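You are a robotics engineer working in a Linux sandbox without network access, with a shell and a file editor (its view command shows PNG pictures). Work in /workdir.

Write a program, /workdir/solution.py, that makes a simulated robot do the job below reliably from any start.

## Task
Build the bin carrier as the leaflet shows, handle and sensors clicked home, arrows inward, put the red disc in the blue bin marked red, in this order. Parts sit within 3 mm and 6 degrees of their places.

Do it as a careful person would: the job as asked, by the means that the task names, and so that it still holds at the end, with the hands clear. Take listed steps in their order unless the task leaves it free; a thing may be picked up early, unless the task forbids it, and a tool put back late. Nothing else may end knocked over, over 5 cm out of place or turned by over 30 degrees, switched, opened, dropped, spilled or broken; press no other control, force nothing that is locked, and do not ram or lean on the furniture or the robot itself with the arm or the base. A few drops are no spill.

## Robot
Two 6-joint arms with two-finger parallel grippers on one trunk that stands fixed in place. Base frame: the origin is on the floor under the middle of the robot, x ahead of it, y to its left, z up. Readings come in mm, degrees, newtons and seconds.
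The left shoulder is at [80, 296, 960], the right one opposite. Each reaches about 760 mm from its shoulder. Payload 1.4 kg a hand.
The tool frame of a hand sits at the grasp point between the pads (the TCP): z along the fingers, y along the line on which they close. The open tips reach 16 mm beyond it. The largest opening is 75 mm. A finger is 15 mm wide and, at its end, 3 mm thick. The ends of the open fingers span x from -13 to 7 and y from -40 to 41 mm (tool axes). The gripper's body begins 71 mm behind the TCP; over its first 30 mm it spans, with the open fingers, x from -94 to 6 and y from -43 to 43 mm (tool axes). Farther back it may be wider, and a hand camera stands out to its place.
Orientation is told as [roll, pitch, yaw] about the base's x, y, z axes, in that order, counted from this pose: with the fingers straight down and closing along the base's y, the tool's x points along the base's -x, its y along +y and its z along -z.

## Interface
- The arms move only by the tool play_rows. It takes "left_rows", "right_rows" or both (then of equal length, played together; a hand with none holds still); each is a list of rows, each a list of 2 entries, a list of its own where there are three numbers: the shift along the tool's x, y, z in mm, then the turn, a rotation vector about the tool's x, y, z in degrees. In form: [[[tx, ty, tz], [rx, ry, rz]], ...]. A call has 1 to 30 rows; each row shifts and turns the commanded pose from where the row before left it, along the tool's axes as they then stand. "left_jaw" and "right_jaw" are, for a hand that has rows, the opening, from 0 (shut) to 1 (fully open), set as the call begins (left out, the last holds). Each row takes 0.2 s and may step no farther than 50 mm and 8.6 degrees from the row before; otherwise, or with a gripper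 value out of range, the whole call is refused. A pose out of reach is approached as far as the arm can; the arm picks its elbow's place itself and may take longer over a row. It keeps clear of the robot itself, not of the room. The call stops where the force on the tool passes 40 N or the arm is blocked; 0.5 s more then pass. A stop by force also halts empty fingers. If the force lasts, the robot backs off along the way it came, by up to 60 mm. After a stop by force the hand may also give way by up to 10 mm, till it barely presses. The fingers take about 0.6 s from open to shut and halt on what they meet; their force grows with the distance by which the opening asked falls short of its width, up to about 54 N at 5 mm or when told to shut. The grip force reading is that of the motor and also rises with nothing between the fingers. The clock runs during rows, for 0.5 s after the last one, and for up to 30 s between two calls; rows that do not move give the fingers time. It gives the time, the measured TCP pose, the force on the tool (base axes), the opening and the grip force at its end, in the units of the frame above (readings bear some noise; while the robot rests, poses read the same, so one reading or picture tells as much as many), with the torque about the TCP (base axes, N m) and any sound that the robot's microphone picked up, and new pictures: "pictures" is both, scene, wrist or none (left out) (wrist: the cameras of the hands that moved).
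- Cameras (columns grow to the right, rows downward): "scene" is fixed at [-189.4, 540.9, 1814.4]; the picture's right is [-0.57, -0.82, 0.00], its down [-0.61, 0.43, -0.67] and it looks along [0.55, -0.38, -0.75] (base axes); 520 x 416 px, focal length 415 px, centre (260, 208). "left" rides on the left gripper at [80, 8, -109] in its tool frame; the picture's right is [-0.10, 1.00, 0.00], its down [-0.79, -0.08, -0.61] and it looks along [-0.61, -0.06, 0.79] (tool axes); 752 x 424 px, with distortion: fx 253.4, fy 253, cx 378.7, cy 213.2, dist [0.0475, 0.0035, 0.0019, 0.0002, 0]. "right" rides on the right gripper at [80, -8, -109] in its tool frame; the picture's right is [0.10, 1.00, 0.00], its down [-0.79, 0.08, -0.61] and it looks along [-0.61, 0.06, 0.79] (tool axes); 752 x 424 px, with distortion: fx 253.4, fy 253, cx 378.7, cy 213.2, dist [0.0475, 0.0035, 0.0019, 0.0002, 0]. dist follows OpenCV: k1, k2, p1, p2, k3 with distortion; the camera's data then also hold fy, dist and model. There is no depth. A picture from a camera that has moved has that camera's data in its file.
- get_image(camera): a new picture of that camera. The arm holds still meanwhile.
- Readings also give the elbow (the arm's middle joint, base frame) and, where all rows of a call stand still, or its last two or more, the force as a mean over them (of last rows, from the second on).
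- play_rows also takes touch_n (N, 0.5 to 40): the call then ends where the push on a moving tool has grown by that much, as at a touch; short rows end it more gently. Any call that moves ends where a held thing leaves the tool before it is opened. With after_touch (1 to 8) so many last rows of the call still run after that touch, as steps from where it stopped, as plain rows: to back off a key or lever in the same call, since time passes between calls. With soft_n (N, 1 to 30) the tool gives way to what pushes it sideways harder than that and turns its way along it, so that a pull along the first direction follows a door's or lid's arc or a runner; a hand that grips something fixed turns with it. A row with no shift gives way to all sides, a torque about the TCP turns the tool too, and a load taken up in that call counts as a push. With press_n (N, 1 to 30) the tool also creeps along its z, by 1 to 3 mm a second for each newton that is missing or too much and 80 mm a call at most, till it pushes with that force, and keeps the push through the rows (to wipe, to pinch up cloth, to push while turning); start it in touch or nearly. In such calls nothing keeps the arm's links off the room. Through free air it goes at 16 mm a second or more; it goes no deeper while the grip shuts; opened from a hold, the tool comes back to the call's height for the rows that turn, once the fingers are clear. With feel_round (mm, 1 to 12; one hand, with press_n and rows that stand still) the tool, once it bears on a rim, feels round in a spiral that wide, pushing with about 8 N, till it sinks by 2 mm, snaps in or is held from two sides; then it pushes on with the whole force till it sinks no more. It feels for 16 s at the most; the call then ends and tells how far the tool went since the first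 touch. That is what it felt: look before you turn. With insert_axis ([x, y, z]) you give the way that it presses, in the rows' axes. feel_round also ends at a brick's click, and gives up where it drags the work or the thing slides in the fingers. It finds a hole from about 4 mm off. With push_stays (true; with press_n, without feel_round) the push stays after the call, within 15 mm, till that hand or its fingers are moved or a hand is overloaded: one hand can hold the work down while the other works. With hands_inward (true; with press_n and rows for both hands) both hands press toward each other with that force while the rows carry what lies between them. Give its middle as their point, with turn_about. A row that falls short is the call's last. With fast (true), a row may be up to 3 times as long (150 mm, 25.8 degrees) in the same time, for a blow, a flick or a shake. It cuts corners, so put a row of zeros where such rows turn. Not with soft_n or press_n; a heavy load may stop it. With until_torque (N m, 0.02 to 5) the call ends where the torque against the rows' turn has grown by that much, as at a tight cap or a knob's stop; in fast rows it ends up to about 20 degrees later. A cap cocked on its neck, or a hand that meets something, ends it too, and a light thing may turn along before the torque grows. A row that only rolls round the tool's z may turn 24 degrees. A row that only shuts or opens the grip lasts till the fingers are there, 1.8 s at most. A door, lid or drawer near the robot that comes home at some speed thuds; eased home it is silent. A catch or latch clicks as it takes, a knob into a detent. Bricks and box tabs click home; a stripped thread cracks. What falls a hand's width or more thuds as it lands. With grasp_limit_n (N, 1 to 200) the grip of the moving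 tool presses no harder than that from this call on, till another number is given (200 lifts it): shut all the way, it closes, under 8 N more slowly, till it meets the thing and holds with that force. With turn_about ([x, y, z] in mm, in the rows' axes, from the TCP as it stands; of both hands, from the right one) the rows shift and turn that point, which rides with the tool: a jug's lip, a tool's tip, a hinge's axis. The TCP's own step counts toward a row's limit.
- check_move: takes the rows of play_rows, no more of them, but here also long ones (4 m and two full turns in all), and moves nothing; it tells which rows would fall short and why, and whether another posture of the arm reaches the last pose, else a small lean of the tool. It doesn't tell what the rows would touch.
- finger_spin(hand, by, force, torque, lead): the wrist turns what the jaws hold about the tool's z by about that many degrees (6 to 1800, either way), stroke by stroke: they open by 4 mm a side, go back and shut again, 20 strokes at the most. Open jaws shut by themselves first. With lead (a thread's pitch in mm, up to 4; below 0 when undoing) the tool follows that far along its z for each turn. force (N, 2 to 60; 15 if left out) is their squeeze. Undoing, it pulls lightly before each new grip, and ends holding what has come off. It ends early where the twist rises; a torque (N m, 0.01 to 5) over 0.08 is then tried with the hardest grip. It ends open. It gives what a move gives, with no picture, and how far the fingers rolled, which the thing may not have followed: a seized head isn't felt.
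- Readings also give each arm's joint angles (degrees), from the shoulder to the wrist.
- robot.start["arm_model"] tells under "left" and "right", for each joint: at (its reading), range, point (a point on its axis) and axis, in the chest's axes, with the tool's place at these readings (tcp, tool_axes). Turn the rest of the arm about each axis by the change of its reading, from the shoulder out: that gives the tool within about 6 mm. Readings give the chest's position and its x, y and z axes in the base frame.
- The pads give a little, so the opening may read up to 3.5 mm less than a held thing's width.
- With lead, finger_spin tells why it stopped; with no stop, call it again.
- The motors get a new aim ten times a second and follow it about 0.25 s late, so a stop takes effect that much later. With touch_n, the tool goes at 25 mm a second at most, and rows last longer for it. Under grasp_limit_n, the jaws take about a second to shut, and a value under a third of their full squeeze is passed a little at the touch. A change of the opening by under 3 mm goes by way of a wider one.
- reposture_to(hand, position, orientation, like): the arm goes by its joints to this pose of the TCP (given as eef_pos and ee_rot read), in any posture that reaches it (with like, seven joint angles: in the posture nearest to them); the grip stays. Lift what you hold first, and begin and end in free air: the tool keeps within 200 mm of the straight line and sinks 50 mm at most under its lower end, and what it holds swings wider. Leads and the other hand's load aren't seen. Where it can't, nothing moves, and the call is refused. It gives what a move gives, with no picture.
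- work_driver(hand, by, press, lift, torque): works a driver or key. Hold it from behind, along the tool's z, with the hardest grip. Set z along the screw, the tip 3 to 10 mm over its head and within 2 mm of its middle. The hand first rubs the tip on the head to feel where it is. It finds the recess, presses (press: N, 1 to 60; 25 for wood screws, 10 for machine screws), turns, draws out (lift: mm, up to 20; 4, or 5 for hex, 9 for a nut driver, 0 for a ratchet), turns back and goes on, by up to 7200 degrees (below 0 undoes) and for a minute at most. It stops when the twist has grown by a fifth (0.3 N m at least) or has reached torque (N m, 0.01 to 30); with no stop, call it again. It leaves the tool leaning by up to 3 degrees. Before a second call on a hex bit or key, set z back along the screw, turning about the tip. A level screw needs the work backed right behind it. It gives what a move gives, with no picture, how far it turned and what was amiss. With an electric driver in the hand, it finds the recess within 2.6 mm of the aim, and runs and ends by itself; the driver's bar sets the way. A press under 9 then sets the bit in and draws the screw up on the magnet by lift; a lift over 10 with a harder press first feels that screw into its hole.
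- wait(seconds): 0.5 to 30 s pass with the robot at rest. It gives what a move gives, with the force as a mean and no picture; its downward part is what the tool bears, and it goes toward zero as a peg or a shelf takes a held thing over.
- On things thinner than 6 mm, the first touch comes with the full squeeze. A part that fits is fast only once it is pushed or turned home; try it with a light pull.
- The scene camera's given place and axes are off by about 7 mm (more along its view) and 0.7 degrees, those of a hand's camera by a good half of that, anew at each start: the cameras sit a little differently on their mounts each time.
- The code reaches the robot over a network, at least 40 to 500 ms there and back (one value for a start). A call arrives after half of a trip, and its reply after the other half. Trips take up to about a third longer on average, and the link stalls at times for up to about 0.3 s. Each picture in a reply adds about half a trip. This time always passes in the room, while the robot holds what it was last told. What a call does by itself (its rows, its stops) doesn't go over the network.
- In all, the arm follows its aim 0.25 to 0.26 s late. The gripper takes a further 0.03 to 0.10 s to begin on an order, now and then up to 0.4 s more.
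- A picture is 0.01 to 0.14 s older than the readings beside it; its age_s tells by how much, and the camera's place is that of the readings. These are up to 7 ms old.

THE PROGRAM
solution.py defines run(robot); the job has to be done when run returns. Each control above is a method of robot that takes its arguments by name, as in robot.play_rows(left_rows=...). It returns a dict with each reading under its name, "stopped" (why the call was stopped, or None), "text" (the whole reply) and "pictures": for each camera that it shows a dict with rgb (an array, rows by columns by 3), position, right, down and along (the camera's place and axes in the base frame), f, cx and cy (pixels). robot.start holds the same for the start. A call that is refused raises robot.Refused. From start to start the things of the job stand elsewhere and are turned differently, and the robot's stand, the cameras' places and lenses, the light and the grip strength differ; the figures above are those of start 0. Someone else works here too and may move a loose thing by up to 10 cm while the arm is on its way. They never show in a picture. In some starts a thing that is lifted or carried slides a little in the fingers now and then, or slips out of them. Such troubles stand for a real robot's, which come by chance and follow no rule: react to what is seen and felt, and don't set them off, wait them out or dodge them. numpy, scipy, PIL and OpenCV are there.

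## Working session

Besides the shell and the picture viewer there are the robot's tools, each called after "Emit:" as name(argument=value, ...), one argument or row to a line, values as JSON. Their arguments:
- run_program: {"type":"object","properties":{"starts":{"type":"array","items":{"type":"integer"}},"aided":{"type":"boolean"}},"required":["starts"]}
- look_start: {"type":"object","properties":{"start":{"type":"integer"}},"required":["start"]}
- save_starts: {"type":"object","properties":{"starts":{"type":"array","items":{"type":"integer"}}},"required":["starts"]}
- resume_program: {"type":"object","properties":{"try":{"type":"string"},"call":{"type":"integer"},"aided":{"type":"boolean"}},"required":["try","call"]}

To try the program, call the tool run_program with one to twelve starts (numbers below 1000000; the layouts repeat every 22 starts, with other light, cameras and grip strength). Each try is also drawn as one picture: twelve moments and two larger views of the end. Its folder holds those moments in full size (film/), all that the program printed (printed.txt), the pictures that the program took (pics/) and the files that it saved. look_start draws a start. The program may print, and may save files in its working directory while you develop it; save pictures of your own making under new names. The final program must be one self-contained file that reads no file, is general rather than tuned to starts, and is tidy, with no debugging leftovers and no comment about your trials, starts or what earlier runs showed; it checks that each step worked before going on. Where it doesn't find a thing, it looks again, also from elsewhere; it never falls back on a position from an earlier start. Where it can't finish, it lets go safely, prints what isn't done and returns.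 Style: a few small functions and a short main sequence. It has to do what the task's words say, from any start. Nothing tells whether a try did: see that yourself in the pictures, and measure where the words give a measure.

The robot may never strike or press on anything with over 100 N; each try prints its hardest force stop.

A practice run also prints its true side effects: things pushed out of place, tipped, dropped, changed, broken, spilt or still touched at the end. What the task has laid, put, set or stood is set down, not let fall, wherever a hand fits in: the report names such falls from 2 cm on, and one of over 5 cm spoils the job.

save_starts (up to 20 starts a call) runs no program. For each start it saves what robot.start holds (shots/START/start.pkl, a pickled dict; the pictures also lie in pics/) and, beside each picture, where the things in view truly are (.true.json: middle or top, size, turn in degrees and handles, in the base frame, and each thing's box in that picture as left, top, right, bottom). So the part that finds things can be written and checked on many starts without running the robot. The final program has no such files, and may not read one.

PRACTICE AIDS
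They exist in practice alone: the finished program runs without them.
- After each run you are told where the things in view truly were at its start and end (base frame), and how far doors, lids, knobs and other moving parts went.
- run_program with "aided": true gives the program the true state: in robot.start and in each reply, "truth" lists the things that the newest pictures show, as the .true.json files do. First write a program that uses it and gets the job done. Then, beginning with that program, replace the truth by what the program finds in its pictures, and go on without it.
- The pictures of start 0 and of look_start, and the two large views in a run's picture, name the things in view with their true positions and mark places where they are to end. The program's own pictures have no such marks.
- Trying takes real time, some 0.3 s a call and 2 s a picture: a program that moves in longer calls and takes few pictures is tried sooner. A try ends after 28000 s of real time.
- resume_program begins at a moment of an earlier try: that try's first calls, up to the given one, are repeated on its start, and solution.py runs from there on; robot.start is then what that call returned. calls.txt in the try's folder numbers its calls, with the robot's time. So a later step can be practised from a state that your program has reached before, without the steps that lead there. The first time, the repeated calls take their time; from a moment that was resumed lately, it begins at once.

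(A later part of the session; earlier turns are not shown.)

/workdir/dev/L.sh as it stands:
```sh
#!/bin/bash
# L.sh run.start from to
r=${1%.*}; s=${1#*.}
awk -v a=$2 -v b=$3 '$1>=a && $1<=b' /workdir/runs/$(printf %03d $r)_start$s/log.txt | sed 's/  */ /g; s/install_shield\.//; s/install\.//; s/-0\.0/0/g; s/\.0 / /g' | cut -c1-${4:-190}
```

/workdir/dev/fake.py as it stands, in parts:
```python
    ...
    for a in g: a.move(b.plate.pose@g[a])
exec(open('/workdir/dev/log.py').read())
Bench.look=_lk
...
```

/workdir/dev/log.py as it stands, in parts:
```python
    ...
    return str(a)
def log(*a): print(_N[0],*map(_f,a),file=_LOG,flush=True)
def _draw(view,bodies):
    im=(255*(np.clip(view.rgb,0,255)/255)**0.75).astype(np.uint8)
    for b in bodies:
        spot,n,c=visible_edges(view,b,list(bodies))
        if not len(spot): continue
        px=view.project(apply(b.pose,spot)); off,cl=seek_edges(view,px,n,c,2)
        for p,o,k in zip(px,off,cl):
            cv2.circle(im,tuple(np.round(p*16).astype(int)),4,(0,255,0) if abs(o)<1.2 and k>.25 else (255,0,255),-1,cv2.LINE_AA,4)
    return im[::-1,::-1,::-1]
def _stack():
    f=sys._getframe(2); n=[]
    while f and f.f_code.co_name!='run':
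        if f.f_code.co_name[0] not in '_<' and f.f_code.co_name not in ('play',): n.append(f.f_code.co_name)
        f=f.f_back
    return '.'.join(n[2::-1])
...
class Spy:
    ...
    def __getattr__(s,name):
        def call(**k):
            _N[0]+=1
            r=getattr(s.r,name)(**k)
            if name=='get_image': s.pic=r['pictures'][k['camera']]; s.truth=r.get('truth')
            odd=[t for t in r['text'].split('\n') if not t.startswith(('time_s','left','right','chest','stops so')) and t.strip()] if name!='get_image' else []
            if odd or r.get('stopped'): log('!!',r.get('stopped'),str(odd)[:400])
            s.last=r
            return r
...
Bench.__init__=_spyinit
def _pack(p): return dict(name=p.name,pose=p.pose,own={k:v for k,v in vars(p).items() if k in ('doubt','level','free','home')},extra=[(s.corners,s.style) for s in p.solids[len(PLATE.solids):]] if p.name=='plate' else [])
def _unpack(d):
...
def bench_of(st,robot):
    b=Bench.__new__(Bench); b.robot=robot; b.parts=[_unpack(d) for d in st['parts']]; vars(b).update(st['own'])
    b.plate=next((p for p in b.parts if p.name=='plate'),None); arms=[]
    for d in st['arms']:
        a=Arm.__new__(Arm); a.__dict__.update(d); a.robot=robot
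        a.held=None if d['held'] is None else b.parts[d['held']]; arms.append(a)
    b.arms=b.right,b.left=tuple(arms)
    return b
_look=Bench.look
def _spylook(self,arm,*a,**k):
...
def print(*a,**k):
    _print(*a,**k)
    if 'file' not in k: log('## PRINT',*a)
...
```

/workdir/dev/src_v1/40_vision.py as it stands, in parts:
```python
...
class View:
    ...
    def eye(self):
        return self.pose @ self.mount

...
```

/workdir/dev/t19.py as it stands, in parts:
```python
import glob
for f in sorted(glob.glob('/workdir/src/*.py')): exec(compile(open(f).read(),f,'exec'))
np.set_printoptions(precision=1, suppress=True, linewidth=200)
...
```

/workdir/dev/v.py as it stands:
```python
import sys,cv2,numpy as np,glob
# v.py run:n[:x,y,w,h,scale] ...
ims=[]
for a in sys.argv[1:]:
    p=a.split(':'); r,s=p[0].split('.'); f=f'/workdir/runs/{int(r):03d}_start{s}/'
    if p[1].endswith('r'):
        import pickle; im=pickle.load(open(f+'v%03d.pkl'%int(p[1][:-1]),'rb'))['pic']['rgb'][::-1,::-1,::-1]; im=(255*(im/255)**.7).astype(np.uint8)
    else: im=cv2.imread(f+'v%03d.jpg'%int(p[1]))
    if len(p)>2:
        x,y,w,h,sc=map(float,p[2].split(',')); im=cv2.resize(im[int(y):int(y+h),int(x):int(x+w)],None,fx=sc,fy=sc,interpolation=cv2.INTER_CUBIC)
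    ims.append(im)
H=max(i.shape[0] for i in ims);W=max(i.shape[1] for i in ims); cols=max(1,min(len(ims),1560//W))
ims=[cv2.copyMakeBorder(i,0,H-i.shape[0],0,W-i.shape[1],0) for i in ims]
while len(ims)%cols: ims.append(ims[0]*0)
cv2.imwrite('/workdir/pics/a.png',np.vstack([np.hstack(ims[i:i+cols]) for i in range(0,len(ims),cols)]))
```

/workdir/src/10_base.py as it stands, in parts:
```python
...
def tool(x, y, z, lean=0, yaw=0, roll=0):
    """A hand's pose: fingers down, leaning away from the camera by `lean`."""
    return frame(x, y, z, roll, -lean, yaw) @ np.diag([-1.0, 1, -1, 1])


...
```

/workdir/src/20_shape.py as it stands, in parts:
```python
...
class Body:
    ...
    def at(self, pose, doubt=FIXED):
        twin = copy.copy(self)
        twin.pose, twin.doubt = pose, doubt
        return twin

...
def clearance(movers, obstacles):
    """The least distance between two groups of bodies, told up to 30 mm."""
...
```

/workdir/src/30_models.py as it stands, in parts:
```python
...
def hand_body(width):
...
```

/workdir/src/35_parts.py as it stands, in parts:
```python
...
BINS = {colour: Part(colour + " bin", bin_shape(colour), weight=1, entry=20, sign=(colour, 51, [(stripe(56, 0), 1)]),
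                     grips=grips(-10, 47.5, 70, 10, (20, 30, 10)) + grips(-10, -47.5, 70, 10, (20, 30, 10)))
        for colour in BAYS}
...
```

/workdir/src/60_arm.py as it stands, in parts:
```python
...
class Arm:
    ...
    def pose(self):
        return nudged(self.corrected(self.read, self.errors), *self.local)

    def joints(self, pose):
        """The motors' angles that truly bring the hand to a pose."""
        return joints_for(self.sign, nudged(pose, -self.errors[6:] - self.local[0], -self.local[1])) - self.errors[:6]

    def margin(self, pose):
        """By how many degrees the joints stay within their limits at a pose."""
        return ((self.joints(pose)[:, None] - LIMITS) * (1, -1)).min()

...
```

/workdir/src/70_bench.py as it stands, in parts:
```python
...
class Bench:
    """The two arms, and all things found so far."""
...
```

View /workdir/start0/pics/000_scene.png

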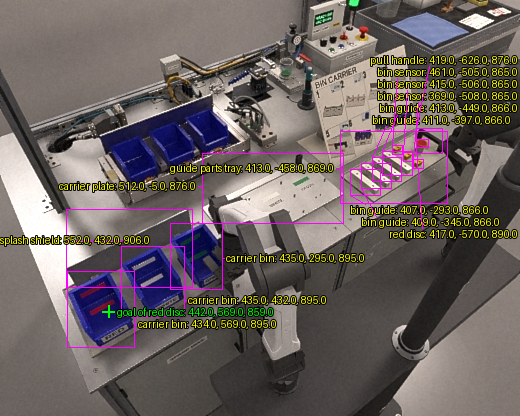

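View /workdir/runs/012_start0/film.png

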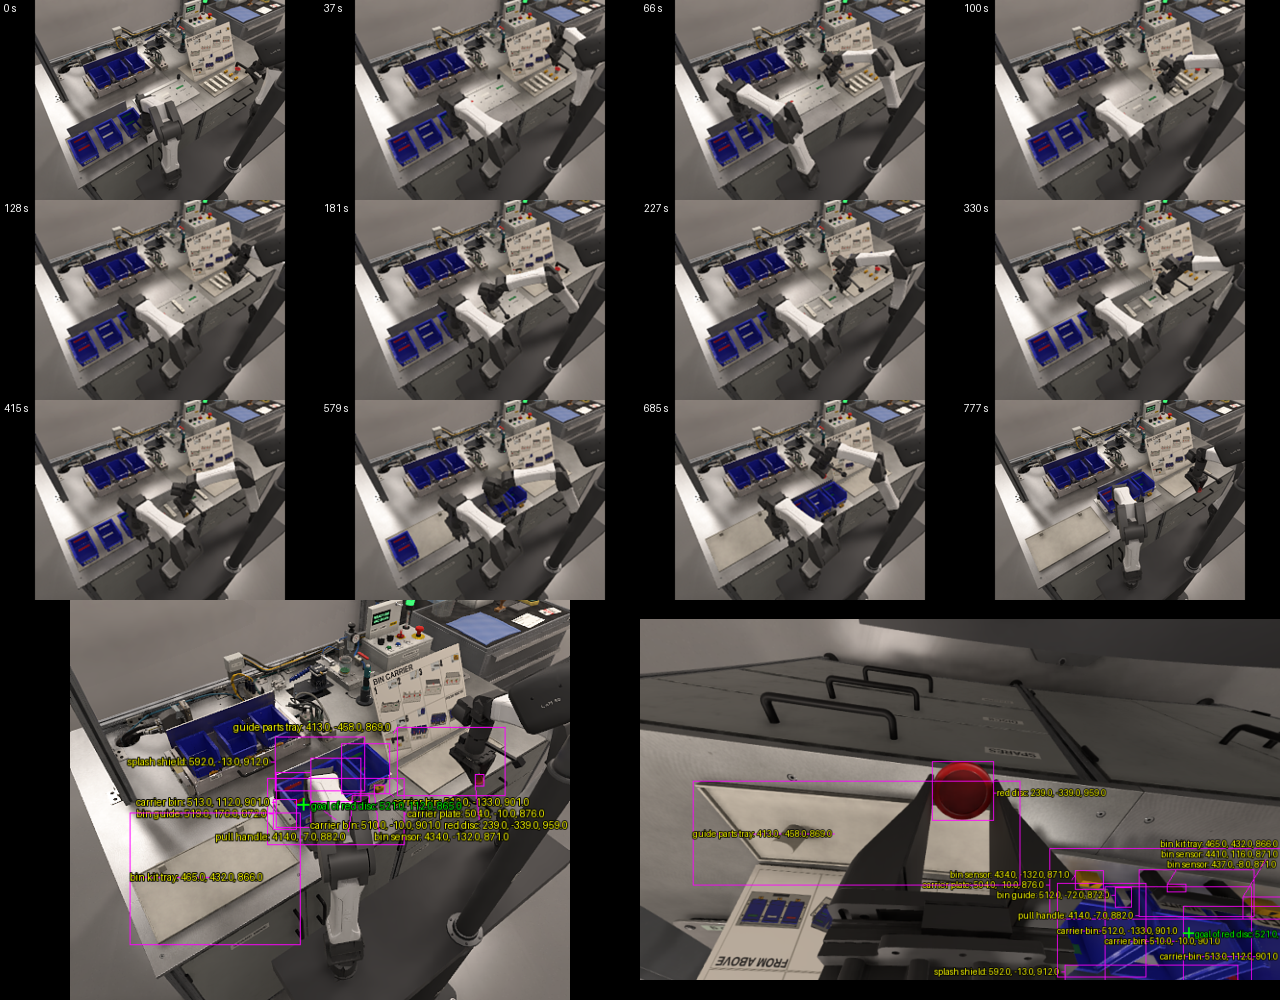

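```bash
cd /workdir && dev/L.sh 12.0 455 520 170
```

```text
455 look l local [-1.5 0.9 -3.4 -0.2 -1.9 0.4] pl:0.69/322 R:0.87/198
455 ## MOUNT red bin <11.1 123.8 0 0 0 -0.1> plate <399.3 -7 861 -0.1 0.1 0.1>
455 ## PLAN t=0 cpu=60 -1 right disc [<0 0 15.3 0 15 0.0> 40] <432.9 -570.3 887.9 0 0 75.0> <6.6 124 18 0 -42 0.0>
456 park.travel l <272 328.7 1001.7 0.2 -10.4 0.1> w 21.1 F [1.4 0 0.5]
457 pinch.jaw r <268.7 -330.1 1000.5 0.1 -10.2 0> w 56.1 F [0.7 0.3 -0.1]
458 pinch.travel r <431.9 -568.7 925.6 0.2 14.9 75.2> w 56.1 F [-1.3 1.5 0.0]
459 look r local [3.3 4 -0.7 0.5 -0.2 0.1] di:0.98/68
460 pinch.settle.move r <433.2 -569.3 905.6 -0.4 14.7 75.0> w 56.1 F [-0.3 1.4 1.2]
461 pinch.settle.move r <432.6 -570 903.9 -0.1 14.7 75.0> w 56.1 F [-1.3 0.7 0.2]
462 pinch.jaw r <432.5 -571.3 903 0.1 15.4 75.1> w 38.8 F [1.2 -0.5 1.6]
463 look r local [2.9 4.5 -0.2 0.4 0.1 0.0] di:0.98/68
464 move r <431.5 -570.4 922.4 1 15.4 75.3> w 38.8 F [-0.8 0.5 -0.5] off [25.7 -687.7 27.9 -26.6 36.1 71.5]
465 travel r <503.5 -109.9 1010 -18.7 -21.2 26.6> w 38.8 F [-8.5 -5.7 -3.7] off [108 -227.5 119.3 -17.9 1 18.5]
466 travel r <384.4 104.4 903.9 -5.1 -23.1 2.6> w 38.8 F [-3.1 -3.6 -1.1] off [-11.6 -13.7 12.8 -4.8 3.1 0.1]
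467 look r local [2.9 4.5 -0.2 0.4 0.1 0.0] pl:0.31/264 di:0.92/65 off [-11.5 -13.7 13.2 -5.1 5.1 -0.4] grip <-0.6 0.1 15.5 0.7 13.6 0.4>
468 lay_disc.settle.move r <395 120.8 931.3 2.8 -30 -0.3> w 38.8 F [2.1 2.8 4.6] off [0.4 4.2 41.8 2.2 -1.6 0.3]
469 lay_disc.settle.move r <388.6 111 907.5 -1.7 -27.5 1.9> w 38.8 F [0.3 1.9 2.5] off [-6.4 -6.4 17.5 -1.8 0.8 0.3]
470 lay_disc.settle.move r <395.5 120.4 903.4 0 -27.7 0.8> w 38.8 F [-6 -8.6 -1.9] off [0.5 3.3 13.4 -0.2 0.7 0.0]
471 lay_disc.settle.move r <395.2 118.1 903.1 0.1 -28.2 0.6> w 38.8 F [2.2 4.3 0.6] off [0.3 0.9 13.3 -0.2 0.2 -0.1]
472 lay_disc.settle.move r <394 116.4 908.4 -0.2 -27.9 0.7> w 38.8 F [-3.3 -7 -1.9] off [-1 -0.8 18.5 -0.4 0.5 -0.1]
473 look r local [-0.5 -0.4 -4.7 -0.9 0.3 0.1] pl:0.62/363 di:0.72/55 off [-5.2 -5.8 14 -2.3 2.2 -0.5] grip <-0.9 -0.3 15.1 1.7 12 0.6>
474 lay_disc.settle.move r <395.9 119.2 897.1 2.1 -30.5 0.2> w 38.8 F [5.1 7.7 3.2] off [0.6 2.6 7.9 1 -0.5 0.0]
475 lay_disc.settle.move r <395.2 119.6 895.5 2.1 -30.6 0.3> w 38.8 F [-4 -5.5 2.7] off [0 3 6.2 1 -0.6 0.1]
476 lay_disc.settle.move r <395.8 119.6 895.9 2.1 -30.6 0.2> w 38.8 F [2 2.4 3.8] off [0.6 2.9 6.6 1 -0.6 0.0]
477 lay_disc.settle.move r <395.9 119.6 895.6 1.8 -30.4 0.4> w 38.8 F [-0.7 -0.9 4.3] off [0.6 2.9 6.4 0.7 -0.5 0.1]
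478 lay_disc.settle.move r <396 119.4 895.6 1.9 -30.5 0.3> w 38.8 F [1.3 4.5 7.1] off [0.7 2.7 6.3 0.8 -0.6 0.0]
479 look r local [-0.5 -0.2 -4.3 -0.8 0.4 -0.1] pl:0.61/312 di:0.64/37 off [0.4 2.8 6.8 0.6 -0.8 -0.5] grip <-0.6 -0.3 14.9 2.1 12.4 0.8>
480 lay_disc.release r <393.9 121 897.1 2.3 -30.4 0.2> w 38.8 F [3.7 3.8 2.7]
481 lay_disc.release.jaw r <394.1 120.6 897 2.4 -30.5 0.1> w 39.3 F [1.8 2.5 1.6]
482 lay_disc.release.jaw r <393.6 120.5 896.7 2.3 -30.4 0.2> w 38.8 F [1.4 2.2 1.4]
483 lay_disc.release.move r <391.9 119.9 918.5 2.1 -30.3 0.3> w 38.8 F [-2.5 -4.9 -2.2]
484 look r local [0.9 -1.5 -4.7 -0.8 0.3 0.1] pl:0.61/338
485 park.travel r <271.6 -329.8 1001.1 -0.3 -10.4 -0.1> w 38.8 F [1.4 0.2 1.4]
486 return_plate.jaw r <271.6 -329.8 1001.1 -0.3 -10.4 -0.1> w 38.8 F [1.4 0.4 1.0]
487 return_plate.travel r <278.3 -192.8 911.6 0.1 -24.7 0.4> w 38.8 F [1 0.6 0.2]
488 look r local [1.5 0.2 0.8 0.1 0 0] pl:0.68/662
489 return_plate.settle.move r <278.1 -191.4 872.5 0.1 -24.8 -0.1> w 38.8 F [0 0.4 1.0]
490 return_plate.settle.move r <279.9 -190.9 870.5 0 -25.2 -0.5> w 38.8 F [1.5 -0.3 0.5]
491 return_plate.jaw l <270.9 328.6 1001.3 -0.1 -10.2 0.2> w 0 F [-1.3 -0.9 -0.6]
492 return_plate.travel l <281.7 179.8 911.7 -0.1 -24.7 -0.3> w 0 F [2 -0.1 -0.7]
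493 look l local [0.2 1.8 -0.9 -0.4 0.4 0.1] pl:0.67/465
494 return_plate.settle.move l <281.8 178.6 872 -0.3 -24.9 0.2> w 0 F [-0.2 2.1 1.1]
495 return_plate.settle.move l <280.8 178.6 869.3 -0.3 -24.8 0.2> w 0 F [2.5 -0.2 1.7]
496 return_plate.slide_plate r <287.1 -189 872 1 -23.2 0.2> w 38.8 F [-11.5 0.5 3.5]
496 return_plate.slide_plate l <286.5 179.7 869.9 0.1 -22.5 -1.0> w 0 F [-13.3 1 4.8]
497 return_plate.slide_plate r <287.8 -189 872.3 0.7 -21.8 0.8> w 38.8 F [-15.3 0.4 8.0]
497 return_plate.slide_plate l <287.3 180.2 870.1 -0.3 -21.4 -1.1> w 0 F [-17.7 0.9 4.0]
498 return_plate.slide_plate r <288.3 -188.7 872.5 0.9 -21.4 0.9> w 38.8 F [-13.4 0.2 6.3]
498 return_plate.slide_plate l <287.5 180.3 870.3 -0.3 -21.2 -1.2> w 0 F [-14 -1.2 5.6]
499 return_plate.slide_plate r <288.6 -188.3 872.6 0.9 -21.5 1.0> w 38.8 F [-15.8 -1.3 6.9]
499 return_plate.slide_plate l <287.9 180.3 870.3 -0.3 -21.2 -1.1> w 0 F [-17.7 0.8 3.0]
500 return_plate.slide_plate r <290.4 -188.4 873.1 0.6 -21.9 1.7> w 38.8 F [-12.7 -0.1 6.4]
500 return_plate.slide_plate l <290.2 180.5 871.4 -0.3 -21.5 -1.0> w 0 F [-16.4 0.5 5.3]
501 return_plate.slide_plate r <297.5 -187.3 873.4 0.8 -23.1 2.0> w 38.8 F [-8.6 2.2 4.2]
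501 return_plate.slide_plate l <298.7 181 871.4 -0.8 -22.6 -0.2> w 0 F [-9.6 -1.1 1.5]
502 return_plate.slide_plate r <302.7 -185.8 873.8 0.9 -22.9 2.2> w 38.8 F [-16 -0.2 6.7]
502 return_plate.slide_plate l <305.9 182 870.9 -0.4 -22.7 -0.8> w 0 F [-16.8 1.8 3.9]
503 return_plate.slide_plate r <317.4 -185.3 874.2 0.7 -24.3 1.2> w 38.8 F [-11.8 -1.3 5.6]
503 return_plate.slide_plate l <326.8 179.5 873.2 -1.2 -25.4 0.2> w 0 F [-10.6 1.6 -0.1]
504 return_plate.slide_plate r <324.1 -184.8 873.9 1 -23.2 1.3> w 38.8 F [-13.7 0.4 3.9]
504 return_plate.slide_plate l <334.4 181.1 870.7 -0.5 -23.2 -1.6> w 0 F [-13.2 0.9 -0.5]
505 return_plate.slide_plate r <328.6 -184.2 874.2 0.6 -22.8 1.1> w 38.8 F [-14.9 0.9 4.7]
505 return_plate.slide_plate l <340.9 181.5 870.9 -0.5 -22.9 -1.6> w 0 F [-12.3 -0.2 0.2]
506 return_plate.slide_plate r <334.6 -183.9 874.3 0.5 -22.3 1.3> w 38.8 F [-18 -0.8 4.6]
506 return_plate.slide_plate l <347.7 181.5 871.2 -0.6 -22.6 -1.9> w 0 F [-10.9 0.1 1.2]
507 return_plate.slide_plate r <343.1 -183.6 874.3 0.8 -23.5 1.0> w 38.8 F [-15.4 0.2 4.4]
507 return_plate.slide_plate l <356.9 180.4 870.7 -0.7 -23.3 -2.0> w 0 F [-13 2.2 -0.1]
508 return_plate.slide_plate r <350.7 -183.7 874.2 0.7 -23.5 0.6> w 38.8 F [-15.5 0.3 4.6]
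508 return_plate.slide_plate l <364.6 179.1 870.7 -1 -23.9 -1.8> w 0 F [-12 1.4 -0.6]
509 return_plate.slide_plate r <360.4 -183.9 874.5 0.8 -23.5 1.1> w 38.8 F [-16.1 -0.2 4.0]
509 return_plate.slide_plate l <373.7 178.2 871.1 -0.9 -23.9 -1.6> w 0 F [-12.6 1.4 -0.5]
510 return_plate.slide_plate r <368.3 -184.4 874.7 1.1 -23.3 0.8> w 38.8 F [-16.3 0.1 -0.1]
510 return_plate.slide_plate l <380.7 178 870.4 -0.9 -23.9 -1.7> w 0 F [-11 0.7 0.6]
511 return_plate.slide_plate r <377.6 -184.9 875 0.9 -23.2 1.6> w 38.8 F [-15.5 1.9 7.9]
511 return_plate.slide_plate l <388.7 176.1 871.6 -0.8 -23.1 -1.4> w 0 F [-11.6 0.2 1.1]
512 return_plate.slide_plate r <385.3 -185.6 874.6 0.8 -23.4 1.4> w 38.8 F [-15.3 -1.3 6.3]
512 return_plate.slide_plate l <394.7 176 871.2 -0.7 -23.8 -1.4> w 0 F [-10.2 0.6 -0.4]
513 return_plate.slide_plate r <391.9 -186.4 875 1 -24 1.3> w 38.8 F [-11.8 0 4.1]
513 return_plate.slide_plate l <399.8 174.9 872.2 -1 -24.1 -1.0> w 0 F [-12 2.2 -0.5]
514 return_plate.slide_plate r <442.1 -193.1 896.9 0.5 -32.9 -0.5> w 38.8 F [-16.7 -2.8 2.9]
514 return_plate.slide_plate l <404.4 174.8 870.6 -0.7 -23.2 -0.7> w 0 F [-11.2 0 0.7]
515 return_plate.slide_plate r <383.2 -199.1 872.6 -0.6 -16 4.0> w 38.8 F [0.3 -0.6 10.1]
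515 return_plate.slide_plate l <402.4 182.2 869.8 1.3 -23.2 2.0> w 0 F [-2.8 -0.8 0.5]
516 return_plate.slide_plate r <395.4 -193.9 874.8 -0.1 -24.6 0> w 38.8 F [-13.9 -3.1 2.9]
516 return_plate.slide_plate l <402.6 182.7 869.8 1.3 -23.5 -1.3> w 0 F [-1.9 0.2 0.7]
517 return_plate.slide_plate r <397.2 -193.8 874.5 -0.7 -22.4 2.0> w 38.8 F [-13.1 0.8 6.4]
517 return_plate.slide_plate l <403.7 181.4 870.2 0.7 -23.3 -1.0> w 0 F [-11.2 2.6 0.1]
518 return_plate.slide_plate r <397.6 -193.7 874.5 -0.4 -22.3 2.1> w 38.8 F [-14.9 -1.6 5.3]
518 return_plate.slide_plate l <403.8 181.5 870.2 0.9 -23 -1.0> w 0 F [-9 1.6 1.5]
519 return_plate.slide_plate r <398 -193.4 874.6 -0.2 -22.4 2.0> w 38.8 F [-12.1 1.1 7.7]
519 return_plate.slide_plate l <404.4 181.1 870.4 0.8 -23 -0.8> w 0 F [-4.6 -0.5 3.1]
520 return_plate.slide_plate r <399.8 -193.1 874.8 -0.3 -22.8 2.2> w 38.8 F [-18 -1.5 3.3]
520 return_plate.slide_plate l <405.4 179.8 870.6 0.2 -23.1 -0.6> w 0 F [-8.8 0.5 -0.1]
```

```bash
cd /workdir && cat > dev/tools.py <<'EOF'
import glob,pickle,os,sys,json
for _f in sorted(glob.glob('/workdir/src/*.py')): exec(compile(open(_f).read(),_f,'exec'))
np.set_printoptions(precision=1, suppress=True, linewidth=250)
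_s=open('/workdir/dev/log.py').read()
exec(_s[_s.index('def _f('):_s.index('def log(')]); exec(_s[_s.index('def _draw('):_s.index('def _stack(')]); exec(_s[_s.index('def _pack('):_s.index('_look=Bench.look')])
def P(*a): print(*map(_f,a))
class Replay:
    def __init__(s,d): s.d=d
    def get_image(s,camera): return {'pictures':{camera:s.d['pic']}}
def vload(run,n,when='before'):
    r,s=str(run).split('.'); d=pickle.load(open(f'/workdir/runs/{int(r):03d}_start{s}/v{n:03d}.pkl','rb'))
    b=bench_of(d[when],Replay(d)); return b,getattr(b,d['side']),d
def show(*ims,cols=2):
    ims=list(ims)
    while len(ims)%cols and len(ims)>1: ims.append(ims[0]*0)
    cv2.imwrite('/workdir/pics/a.png',np.vstack([np.hstack(ims[i:i+cols]) for i in range(0,len(ims),cols)]))
EOF
cat > /tmp/a.py <<'EOF'
exec(open('/workdir/dev/tools.py').read())
b,arm,d=vload('12.0',479,'after')
P(b.right.errors,b.left.errors,b.plate.pose)
for yaw in (0,10,20):
  for roll in (0,5,10):
    P(yaw,roll,[arm.margin(b.plate.pose@tool(0,124,34,lean,yaw,roll)) for lean in (0,5,10,15,20,25,30)])
P(arm.joints(b.plate.pose@tool(0,124,34,15)))
EOF
python3 /tmp/a.py; grep -h '!!' runs/012_start{0,9,14}/log.txt | grep -v 'heard' | cut -c1-300; dev/L.sh 12.9 480 520 150 | tail -24
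```

```text
[0.3 -0.2 -0.2 -5.2 1.9 2.5 -10.0 1.8 1.2] [-0.1 0.2 -0.1 -0.0 1.1 3.0 10.0 -1.8 2.2] <399.4 -7.0 861.0 -0.1 0.1 -0.1>
0 0 [-40.4 -31.5 -24.5 -18.4 -12.3 4.9 20.2]
0 5 [-30.1 -23.6 -17.4 -11.3 9.3 22.4 30.5]
0 10 [-22.9 -16.7 -10.6 11.7 23.7 31.8 39.1]
10 0 [-42.7 -32.1 -24.6 -17.3 -10.1 15.8 28.2]
10 5 [-34.1 -26.1 -18.7 -11.4 12.5 26.7 35.9]
10 10 [-27.7 -20.3 -13.0 7.3 24.7 34.1 42.6]
20 0 [-44.6 -33.1 -24.7 -16.4 -8.3 21.8 34.0]
20 5 [-37.9 -28.5 -20.1 -11.9 13.7 29.6 39.6]
20 10 [-32.4 -24.1 -15.8 -4.0 23.0 35.0 44.5]
[49.6 70.4 3.4 101.3 99.3 46.3]
523 !! stopped in row 1 (right hand): the force on the tool passed its limit at 40 N (the readings are from after the stop); the commanded pose is now the measured one ['stopped in row 1 (right hand): the force on the tool passed its limit at 40 N (the readings are from after the stop); the commande
436 !! stopped in row 1 (left hand): the arm was blocked (hand on something outside); the commanded pose is now the measured one ['stopped in row 1 (left hand): the arm was blocked (hand on something outside); the commanded pose is now the measured one']
```

```bash
cd /workdir && cat > /tmp/a.py <<'EOF'
exec(open('/workdir/dev/tools.py').read())
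b,arm,d=vload('12.0',479,'after')
B=BINS['red'].at(np.eye(4))
for lean in (15,20,25,30,35):
  for z in (18,22,26,30):
    P(lean,z,[clearance([hand_body(50).at(tool(-3,y,z,lean,90))],[B]) for y in range(-18,13,3)],arm.margin(b.plate.pose@tool(7,124,z,lean,90)))
EOF
python3 /tmp/a.py; python3 dev/v.py 12.0:459r 12.0:463r 12.0:473r 12.0:479r;  dev/L.sh 12.9 425 450 150 | tail -34
```

```text
15 18 [-0.7 -3.4 -3.2 -5.3 -5.6 -5.5 -4.7 -4.8 -5.5 -6.3 -7.1] -17.0
15 22 [-1.6 -3.8 -4.1 -2.6 -4.1 -4.4 -4.7 -5.0 -5.3 -5.7 -5.5] -17.5
15 26 [1.0 -1.0 -3.1 -4.5 -4.5 -4.4 -4.5 -4.4 -4.4 -4.2 -4.5] -18.1
15 30 [3.2 1.8 -0.3 -2.5 -4.6 -5.1 -5.1 -5.1 -5.1 -5.1 -5.1] -18.8
20 18 [-2.1 -0.3 -1.6 -3.9 -4.1 -3.8 -4.3 -4.7 -5.1 -5.6 -5.4] -9.8
20 22 [-0.5 1.3 0.8 -1.4 -3.7 -4.5 -4.5 -4.2 -4.5 -4.4 -4.4] -10.4
20 26 [0.9 3.7 3.4 1.2 -1.2 -3.5 -5.2 -5.1 -5.0 -5.1 -5.1] -11.0
20 30 [2.2 5.0 4.7 3.0 1.4 -1.0 -3.3 -4.5 -4.9 -5.4 -5.6] -11.6
25 18 [-7.2 -4.8 -3.1 -0.4 -0.2 -1.9 -4.4 -4.5 -4.2 -4.6 -4.4] 16.2
25 22 [-5.8 -3.1 -1.0 1.3 2.1 0.3 -2.2 -4.6 -5.0 -4.9 -5.1] 14.8
25 26 [-4.2 -1.4 1.3 2.7 3.9 1.9 0.1 -2.4 -4.5 -5.0 -5.4] 13.2
25 30 [-2.5 0.3 3.0 5.2 5.7 3.7 2.1 -0.1 -2.6 -3.6 -4.1] 11.5
30 18 [-7.6 -7.2 -4.6 -5.9 -3.8 -1.2 -0.2 -0.6 -3.2 -5.0 -4.8] 29.5
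30 22 [-9.5 -8.6 -6.0 -3.4 -1.8 0.8 2.2 1.3 -1.3 -3.9 -5.1] 28.6
30 26 [-9.0 -6.6 -4.0 -1.4 0.2 2.8 5.3 2.7 0.5 -1.9 -3.7] 27.7
30 30 [-7.2 -4.6 -2.0 0.6 3.0 3.7 6.4 4.5 2.1 0.0 -2.6] 26.7
35 18 [-8.4 -7.9 -8.2 -7.2 -7.5 -7.5 -5.0 -2.6 -0.2 -0.2 -2.6] 38.9
35 22 [-9.3 -9.4 -8.3 -6.5 -4.8 -5.2 -2.7 -0.3 2.2 1.8 -0.9] 38.1
35 26 [-8.9 -9.3 -9.3 -6.8 -4.4 -2.6 -0.4 2.0 4.1 3.4 0.5] 37.2
35 30 [-8.3 -8.6 -7.0 -4.5 -2.1 0.2 1.9 4.3 6.5 4.5 2.4] 36.4
434 return_plate.slide_plate l <324.7 179.4 869.9 0.4 -22.5 1.8> w 0 F [-13.8 0.3 3.9]
435 return_plate.slide_plate r <349.9 -194.2 886.2 0.1 -24.1 4.5> w 38.7 F [-13.3 -2.5 12.0]
435 return_plate.slide_plate l <328.3 180.2 870.1 0.8 -21.8 1.4> w 0 F [-16.6 1.7 1.8]
436 !! stopped in row 1 (left hand): the arm was blocked (hand on something outside); the commanded pose is now the measured one ['stopped in row 1 (l
436 return_plate.slide_plate r <342.2 -193.9 884.8 0.3 -21.7 5.1> w 38.7 F [0.4 0 0.7]
436 return_plate.slide_plate l <326.2 182.8 867.7 1.1 -20.1 1.0> w 0 F [1.1 -0.5 -1.1]
437 return_plate.slide_plate r <350.3 -191.1 886.9 0.5 -24.6 3.6> w 38.7 F [-3.2 -1.7 -1.1]
437 return_plate.slide_plate l <332.7 181.7 869.6 0.7 -21.8 0.9> w 0 F [1.1 -1.8 0.2]
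438 return_plate.slide_plate r <350.9 -192.7 886.6 0.2 -24.1 3.8> w 38.7 F [-5.3 -1.5 1.0]
438 return_plate.slide_plate l <333.3 182.7 869.5 0.6 -21.6 1.0> w 0 F [-3.4 0.3 -2.0]
439 return_plate.slide_plate r <351.4 -192.9 886.7 0.1 -24.1 4.1> w 38.7 F [-5.9 0.1 2.7]
439 return_plate.slide_plate l <333.8 182.6 869.5 0.5 -21.6 1.0> w 0 F [-5.5 -0.1 -0.9]
440 return_plate.slide_plate r <351.5 -192.9 886.6 -0.1 -24 4.0> w 38.7 F [-7.5 -1.1 -0.1]
440 return_plate.slide_plate l <334.1 182.8 869.5 0.6 -21.4 1.0> w 0 F [-6.6 0.5 2.2]
441 return_plate.slide_plate r <351.9 -193.1 886.7 -0.1 -23.7 4.2> w 38.7 F [-5.5 -1.2 1.2]
441 return_plate.slide_plate l <334.3 182.9 869.6 0.5 -21.4 1.1> w 0 F [-3.9 0 3.5]
442 return_plate.slide_plate r <352.5 -193 886.9 -0.1 -23.7 4.2> w 38.7 F [-11.3 -2.9 0.6]
442 return_plate.slide_plate l <334.8 182.6 869.7 0.6 -21.3 1.2> w 0 F [-9.3 1.5 -0.9]
443 return_plate.slide_plate r <352.7 -193.1 887.1 -0.2 -23.7 4.3> w 38.7 F [-5.6 0.8 3.1]
443 return_plate.slide_plate l <335 182.7 869.4 0.6 -21.1 1.2> w 0 F [-10.4 1.1 3.6]
444 return_plate.slide_plate r <352.6 -193.1 886.9 -0.1 -23.7 4.3> w 38.7 F [-7 -0.4 3.2]
444 return_plate.slide_plate l <335 182.7 869.5 0.6 -21.1 1.2> w 0 F [-10.2 2 2.7]
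445 return_plate.slide_plate r <352.6 -193.1 887.1 -0.1 -23.7 4.3> w 38.7 F [-8.1 -0.5 1.0]
445 return_plate.slide_plate l <334.9 182.7 869.6 0.6 -21.1 1.2> w 0 F [-10.7 0.4 3.3]
446 return_plate.slide_plate r <352.6 -193.1 886.9 -0.1 -23.7 4.3> w 38.7 F [-6.6 0.9 2.6]
446 return_plate.slide_plate l <334.9 182.7 869.5 0.6 -21.1 1.2> w 0 F [-9.6 1.4 1.7]
447 return_plate.slide_plate r <352.6 -193.1 887 -0.1 -23.7 4.3> w 38.7 F [-7.4 0 3.2]
447 return_plate.slide_plate l <335 182.7 869.5 0.6 -21.1 1.2> w 0 F [-9.6 1 1.7]
448 return_plate.slide_plate r <352.6 -193.1 887 -0.1 -23.7 4.3> w 38.7 F [-7.2 1 3.3]
448 return_plate.slide_plate l <335 182.7 869.5 0.6 -21.1 1.2> w 0 F [-10.3 1.3 2.5]
449 return_plate.slide_plate r <352.6 -193.1 887 -0.1 -23.7 4.3> w 38.7 F [-6.4 -0.6 2.4]
449 return_plate.slide_plate l <335 182.7 869.5 0.6 -21.1 1.2> w 0 F [-10.4 1.1 2.7]
450 return_plate.slide_plate r <352.6 -193.1 887 -0.1 -23.7 4.3> w 38.7 F [-6.5 -0.8 3.0]
450 return_plate.slide_plate l <335 182.7 869.5 0.6 -21.1 1.2> w 0 F [-9.9 0.5 2.9]
```

View /workdir/pics/a.png

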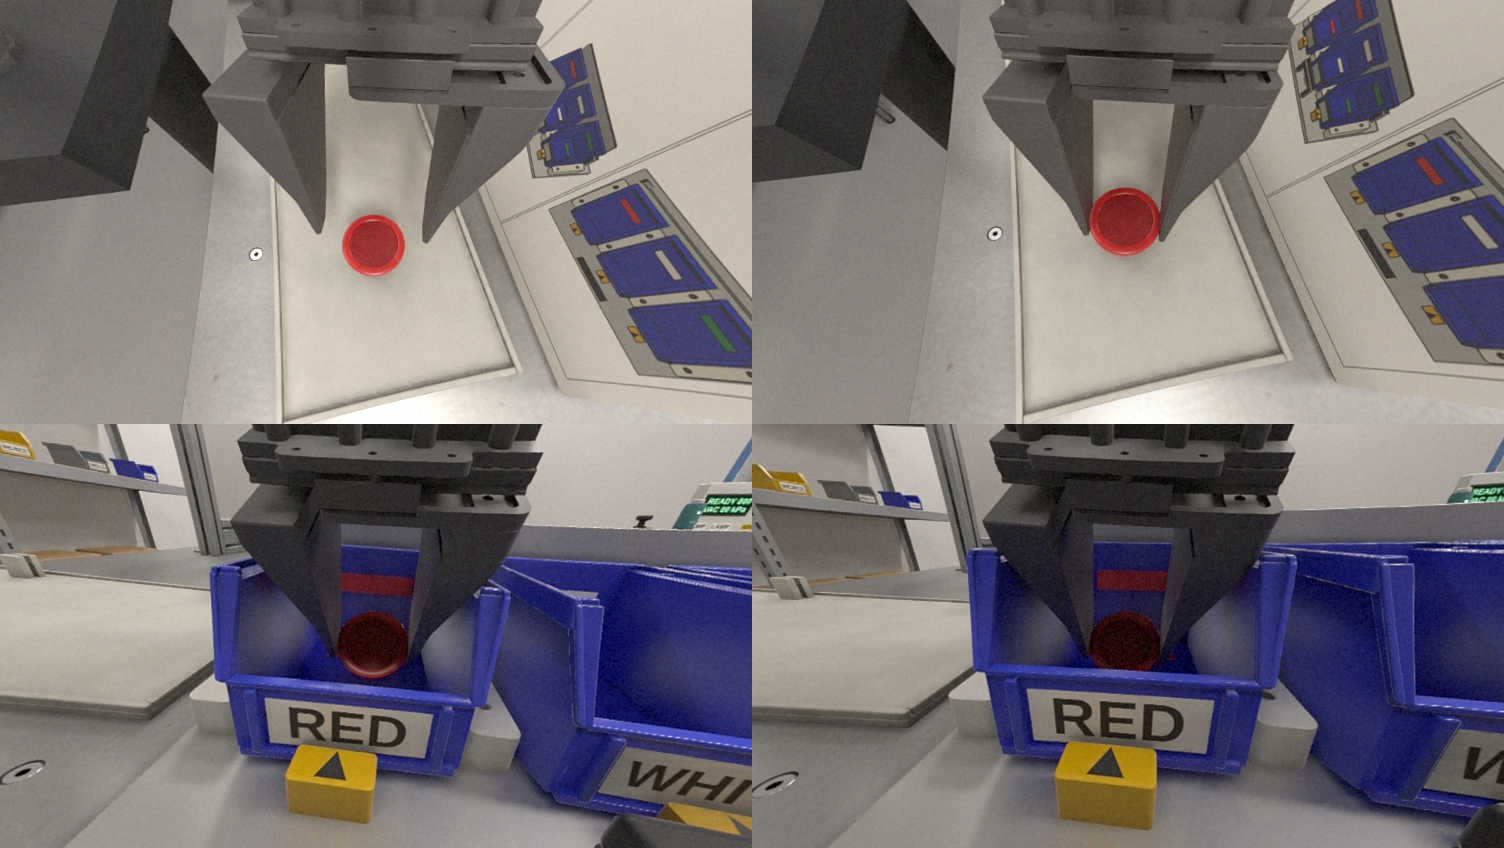

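```bash
cd /workdir && dev/L.sh 12.0 234 298 200 | grep -v 'pinch\|travel\|release' | sed 's/put\.lower\.//; s/lower\.//; s/<[^>]*> w/w/' | cut -c1-150
```

```text
234 move r w 29.4 F [-0.4 0.2 -1.1] off [99.3 -623.9 13.8 0.4 0.5 2.4]
237 move r w 29.4 F [2 1.6 0.2] off [-0.2 -0.8 16 0.2 -0.2 0]
238 look r local [-3 -2.2 -2.4 -0.6 0 -0.1] pl:0.85/693 se:0.92/92 G:0.55/118 W:0.47/72 off [-4.3 -4.1 12.4 -0.8 1.3 -0.3] grip <-5.5 0.2 19 0.3 -28.9
239 settle.move r w 29.4 F [-1.8 -3.1 -1.2] off [-2.3 -1 7.2 -0.2 0.4 0]
240 settle.move r w 29.4 F [-2.7 -5.3 -1.8] off [-2.4 -0.1 7.8 -0.1 0.4 -0.1]
241 settle.move r w 29.4 F [0.7 0.7 -0.5] off [-0.3 -0.2 8.4 -0.1 0.1 0.3]
242 move r w 29.4 F [-3.5 -4.9 1.8] off [0.6 0.7 4.8 0.4 -0.3 0.3]
243 !! None ['heard: snap']
243 move r w 29.4 F [-0.1 0.4 14.5] off [-2 0.5 -1.7 0 -0.1 0.2]
247 look r local [-1.4 -3.1 -3.2 -0.6 0.1 -0.2] pl:0.88/733 se:0.97/98 R:0.40/16 G:0.55/115 W:0.40/70
247 ## MOUNT sensor <-65.8 124.4 -0.2 0 0 -0.2> plate <396.5 -9 862 -0.1 0 -0.3>
247 ## PLAN t=0 cpu=40 3 right sensor [<-5 0 21 0 -10 0.0> 30] <382.5 -508.7 856.1 0 0 2.0> <-66.4 0 0 0 0 0.0>
251 look r local [0.5 2.6 1.9 0 -0.3 -0.4] pl:0.95/130 se:0.97/98 se:0.99/99 di:0.94/45 ha:0.96/121
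255 look r local [0.6 2 1.3 0.2 -0.6 -0.3] pl:0.90/39 se:0.99/99 se:0.91/89 di:0.93/38 ha:0.95/119
256 move r w 29.6 F [3.7 -2.4 -1.1] off [51.7 -498.7 13.8 0.5 0.4 2.0]
258 move r w 29.6 F [-0.2 -0.1 1.0] off [-0.5 0.2 13.6 0.3 0.1 -0.1]
259 look r local [-2.2 -3 0.3 -0.3 -0.1 0.3] pl:0.92/1005 se:0.95/92 G:0.49/97 off [-3.3 -4.9 12.3 -0.1 0.4 0.1] grip <-4.8 0.1 19.7 0.1 -10 0.6>
260 settle.move r w 29.6 F [1 -1.1 0.1] off [-1.7 -1.7 9.3 0 0.1 0.2]
261 settle.move r w 29.6 F [-1.2 -1 -0.4] off [-1.2 -1 8.2 0 0.2 0.2]
262 settle.move r w 29.6 F [-2.7 -2.7 -0.6] off [0 0.7 8.9 0.1 0 0.2]
263 move r w 29.6 F [1.2 1.4 5.7] off [1.8 2.3 6.4 0.4 -0.3 0.2]
264 move r w 29.6 F [1.3 0.7 18.1] off [2.6 1.1 5.7 0.6 -1 0.3]
265 move r w 29.6 F [-0.2 -1.1 26.7] off [1.7 -0.3 4.2 0.3 -1.1 0.2]
266 put.lower r w 29.6 F [-0.2 0.2 4.3] off [3 1.4 6.6 0.8 -0.9 -0.1]
267 move r w 29.6 F [-1 -2.2 16.4] off [2.7 1.3 5.7 0.5 -1 0.2]
268 move r w 29.6 F [-2.4 -1.9 27.0] off [3.2 0.4 4 0.1 -1.1 0.0]
269 move r w 29.6 F [1.9 3.6 -0.7] off [-0.3 -1.7 12.4 -0.1 -0.1 0.0]
270 look r local [-1.9 -2.9 -0.5 -0.3 0 0.4] pl:0.93/1002 se:0.97/93 G:0.53/101 off [-0.2 -1.5 11.4 0 0 0.2] grip <-4.9 0.1 19.7 -0.1 -10 0.5>
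271 settle.move r w 29.6 F [0.2 0.7 -0.3] off [-0.4 -0.3 10.5 0.1 0 0.3]
272 settle.move r w 29.6 F [0.1 -0.3 1.0] off [-0.4 0 10.5 0.2 -0.1 0.3]
273 move r w 29.6 F [0.5 1.1 4.7] off [-1.2 -0.8 5.4 0 0.1 0.1]
274 move r w 29.6 F [-3.1 -4 14.8] off [-1.2 -0.3 4.5 -0.1 -0.6 0.3]
275 !! None ['heard: snap']
275 move r w 29.6 F [-1.2 -2.3 23.1] off [0.7 -0.1 -2.7 -0.2 -0.5 0.1]
279 look r local [-0.7 -3.5 -0.2 -0.4 -0.1 0.2] pl:0.92/977 se:0.99/99 G:0.69/135
279 ## MOUNT sensor <-66.2 0.1 -0.2 0 0 0> plate <396.8 -9 862.1 -0.2 0 0.2>
279 ## PLAN t=0 cpu=44 3 right sensor [<-5 0 21 0 -20 0.0> 30] <476.1 -505.1 855.8 0 0 2.3> <-66.4 -124 0 0 0 0.0>
282 look r local [0.4 0.4 0.3 0.2 -0.4 -0.3] se:0.99/99 di:0.88/64 ha:0.78/56
286 look r local [1 1.4 0.1 -0.1 -0.8 0.2] se:0.86/86 di:0.88/64 ha:0.77/38
287 move r w 29.4 F [-2.5 1.8 -1.8] off [142.8 -371.6 11.8 0.4 0.6 2.5]
289 move r w 29.4 F [0.7 0.6 1.0] off [-1.2 1.5 13 0.4 0.1 0.4]
290 look r local [-0.4 -3.1 1.2 0 -0.1 0.3] pl:0.92/851 se:0.94/94 G:0.41/46 off [-2 -3.5 13.9 0.2 0.3 0.4] grip <-3.8 0.2 21.5 -0.1 -20.1 0.5>
291 settle.move r w 29.4 F [-0.1 0.5 2.4] off [-1 -0.3 9 0.2 0.4 0.2]
292 settle.move r w 29.4 F [1.3 0.8 1.0] off [-0.2 0.2 9.3 0 -0.1 0]
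293 move r w 29.4 F [0.1 0.2 3.4] off [-0.3 0 5.8 0 -0.3 0.0]
294 !! None ['heard: snap']
294 move r w 29.4 F [-2.2 -1.4 12.3] off [0.9 -2 -0.8 -0.2 -0.4 -0.2]
298 look r local [-0.5 -3.1 1.2 -0.1 0.1 0.1] pl:0.93/865 se:0.99/99 G:0.48/48
298 ## MOUNT sensor <-66 -124.2 -0.4 0 0 0.2> plate <396.7 -8.5 862.3 -0.2 0 -0.1>
298 ## PLAN t=0 cpu=46 3 right handle [<0 -8 39 0 -20 90.0> 16] <433.3 -626.2 856.6 0 0 -89.9> <-90.4 0 0 0 0 0.0>
```

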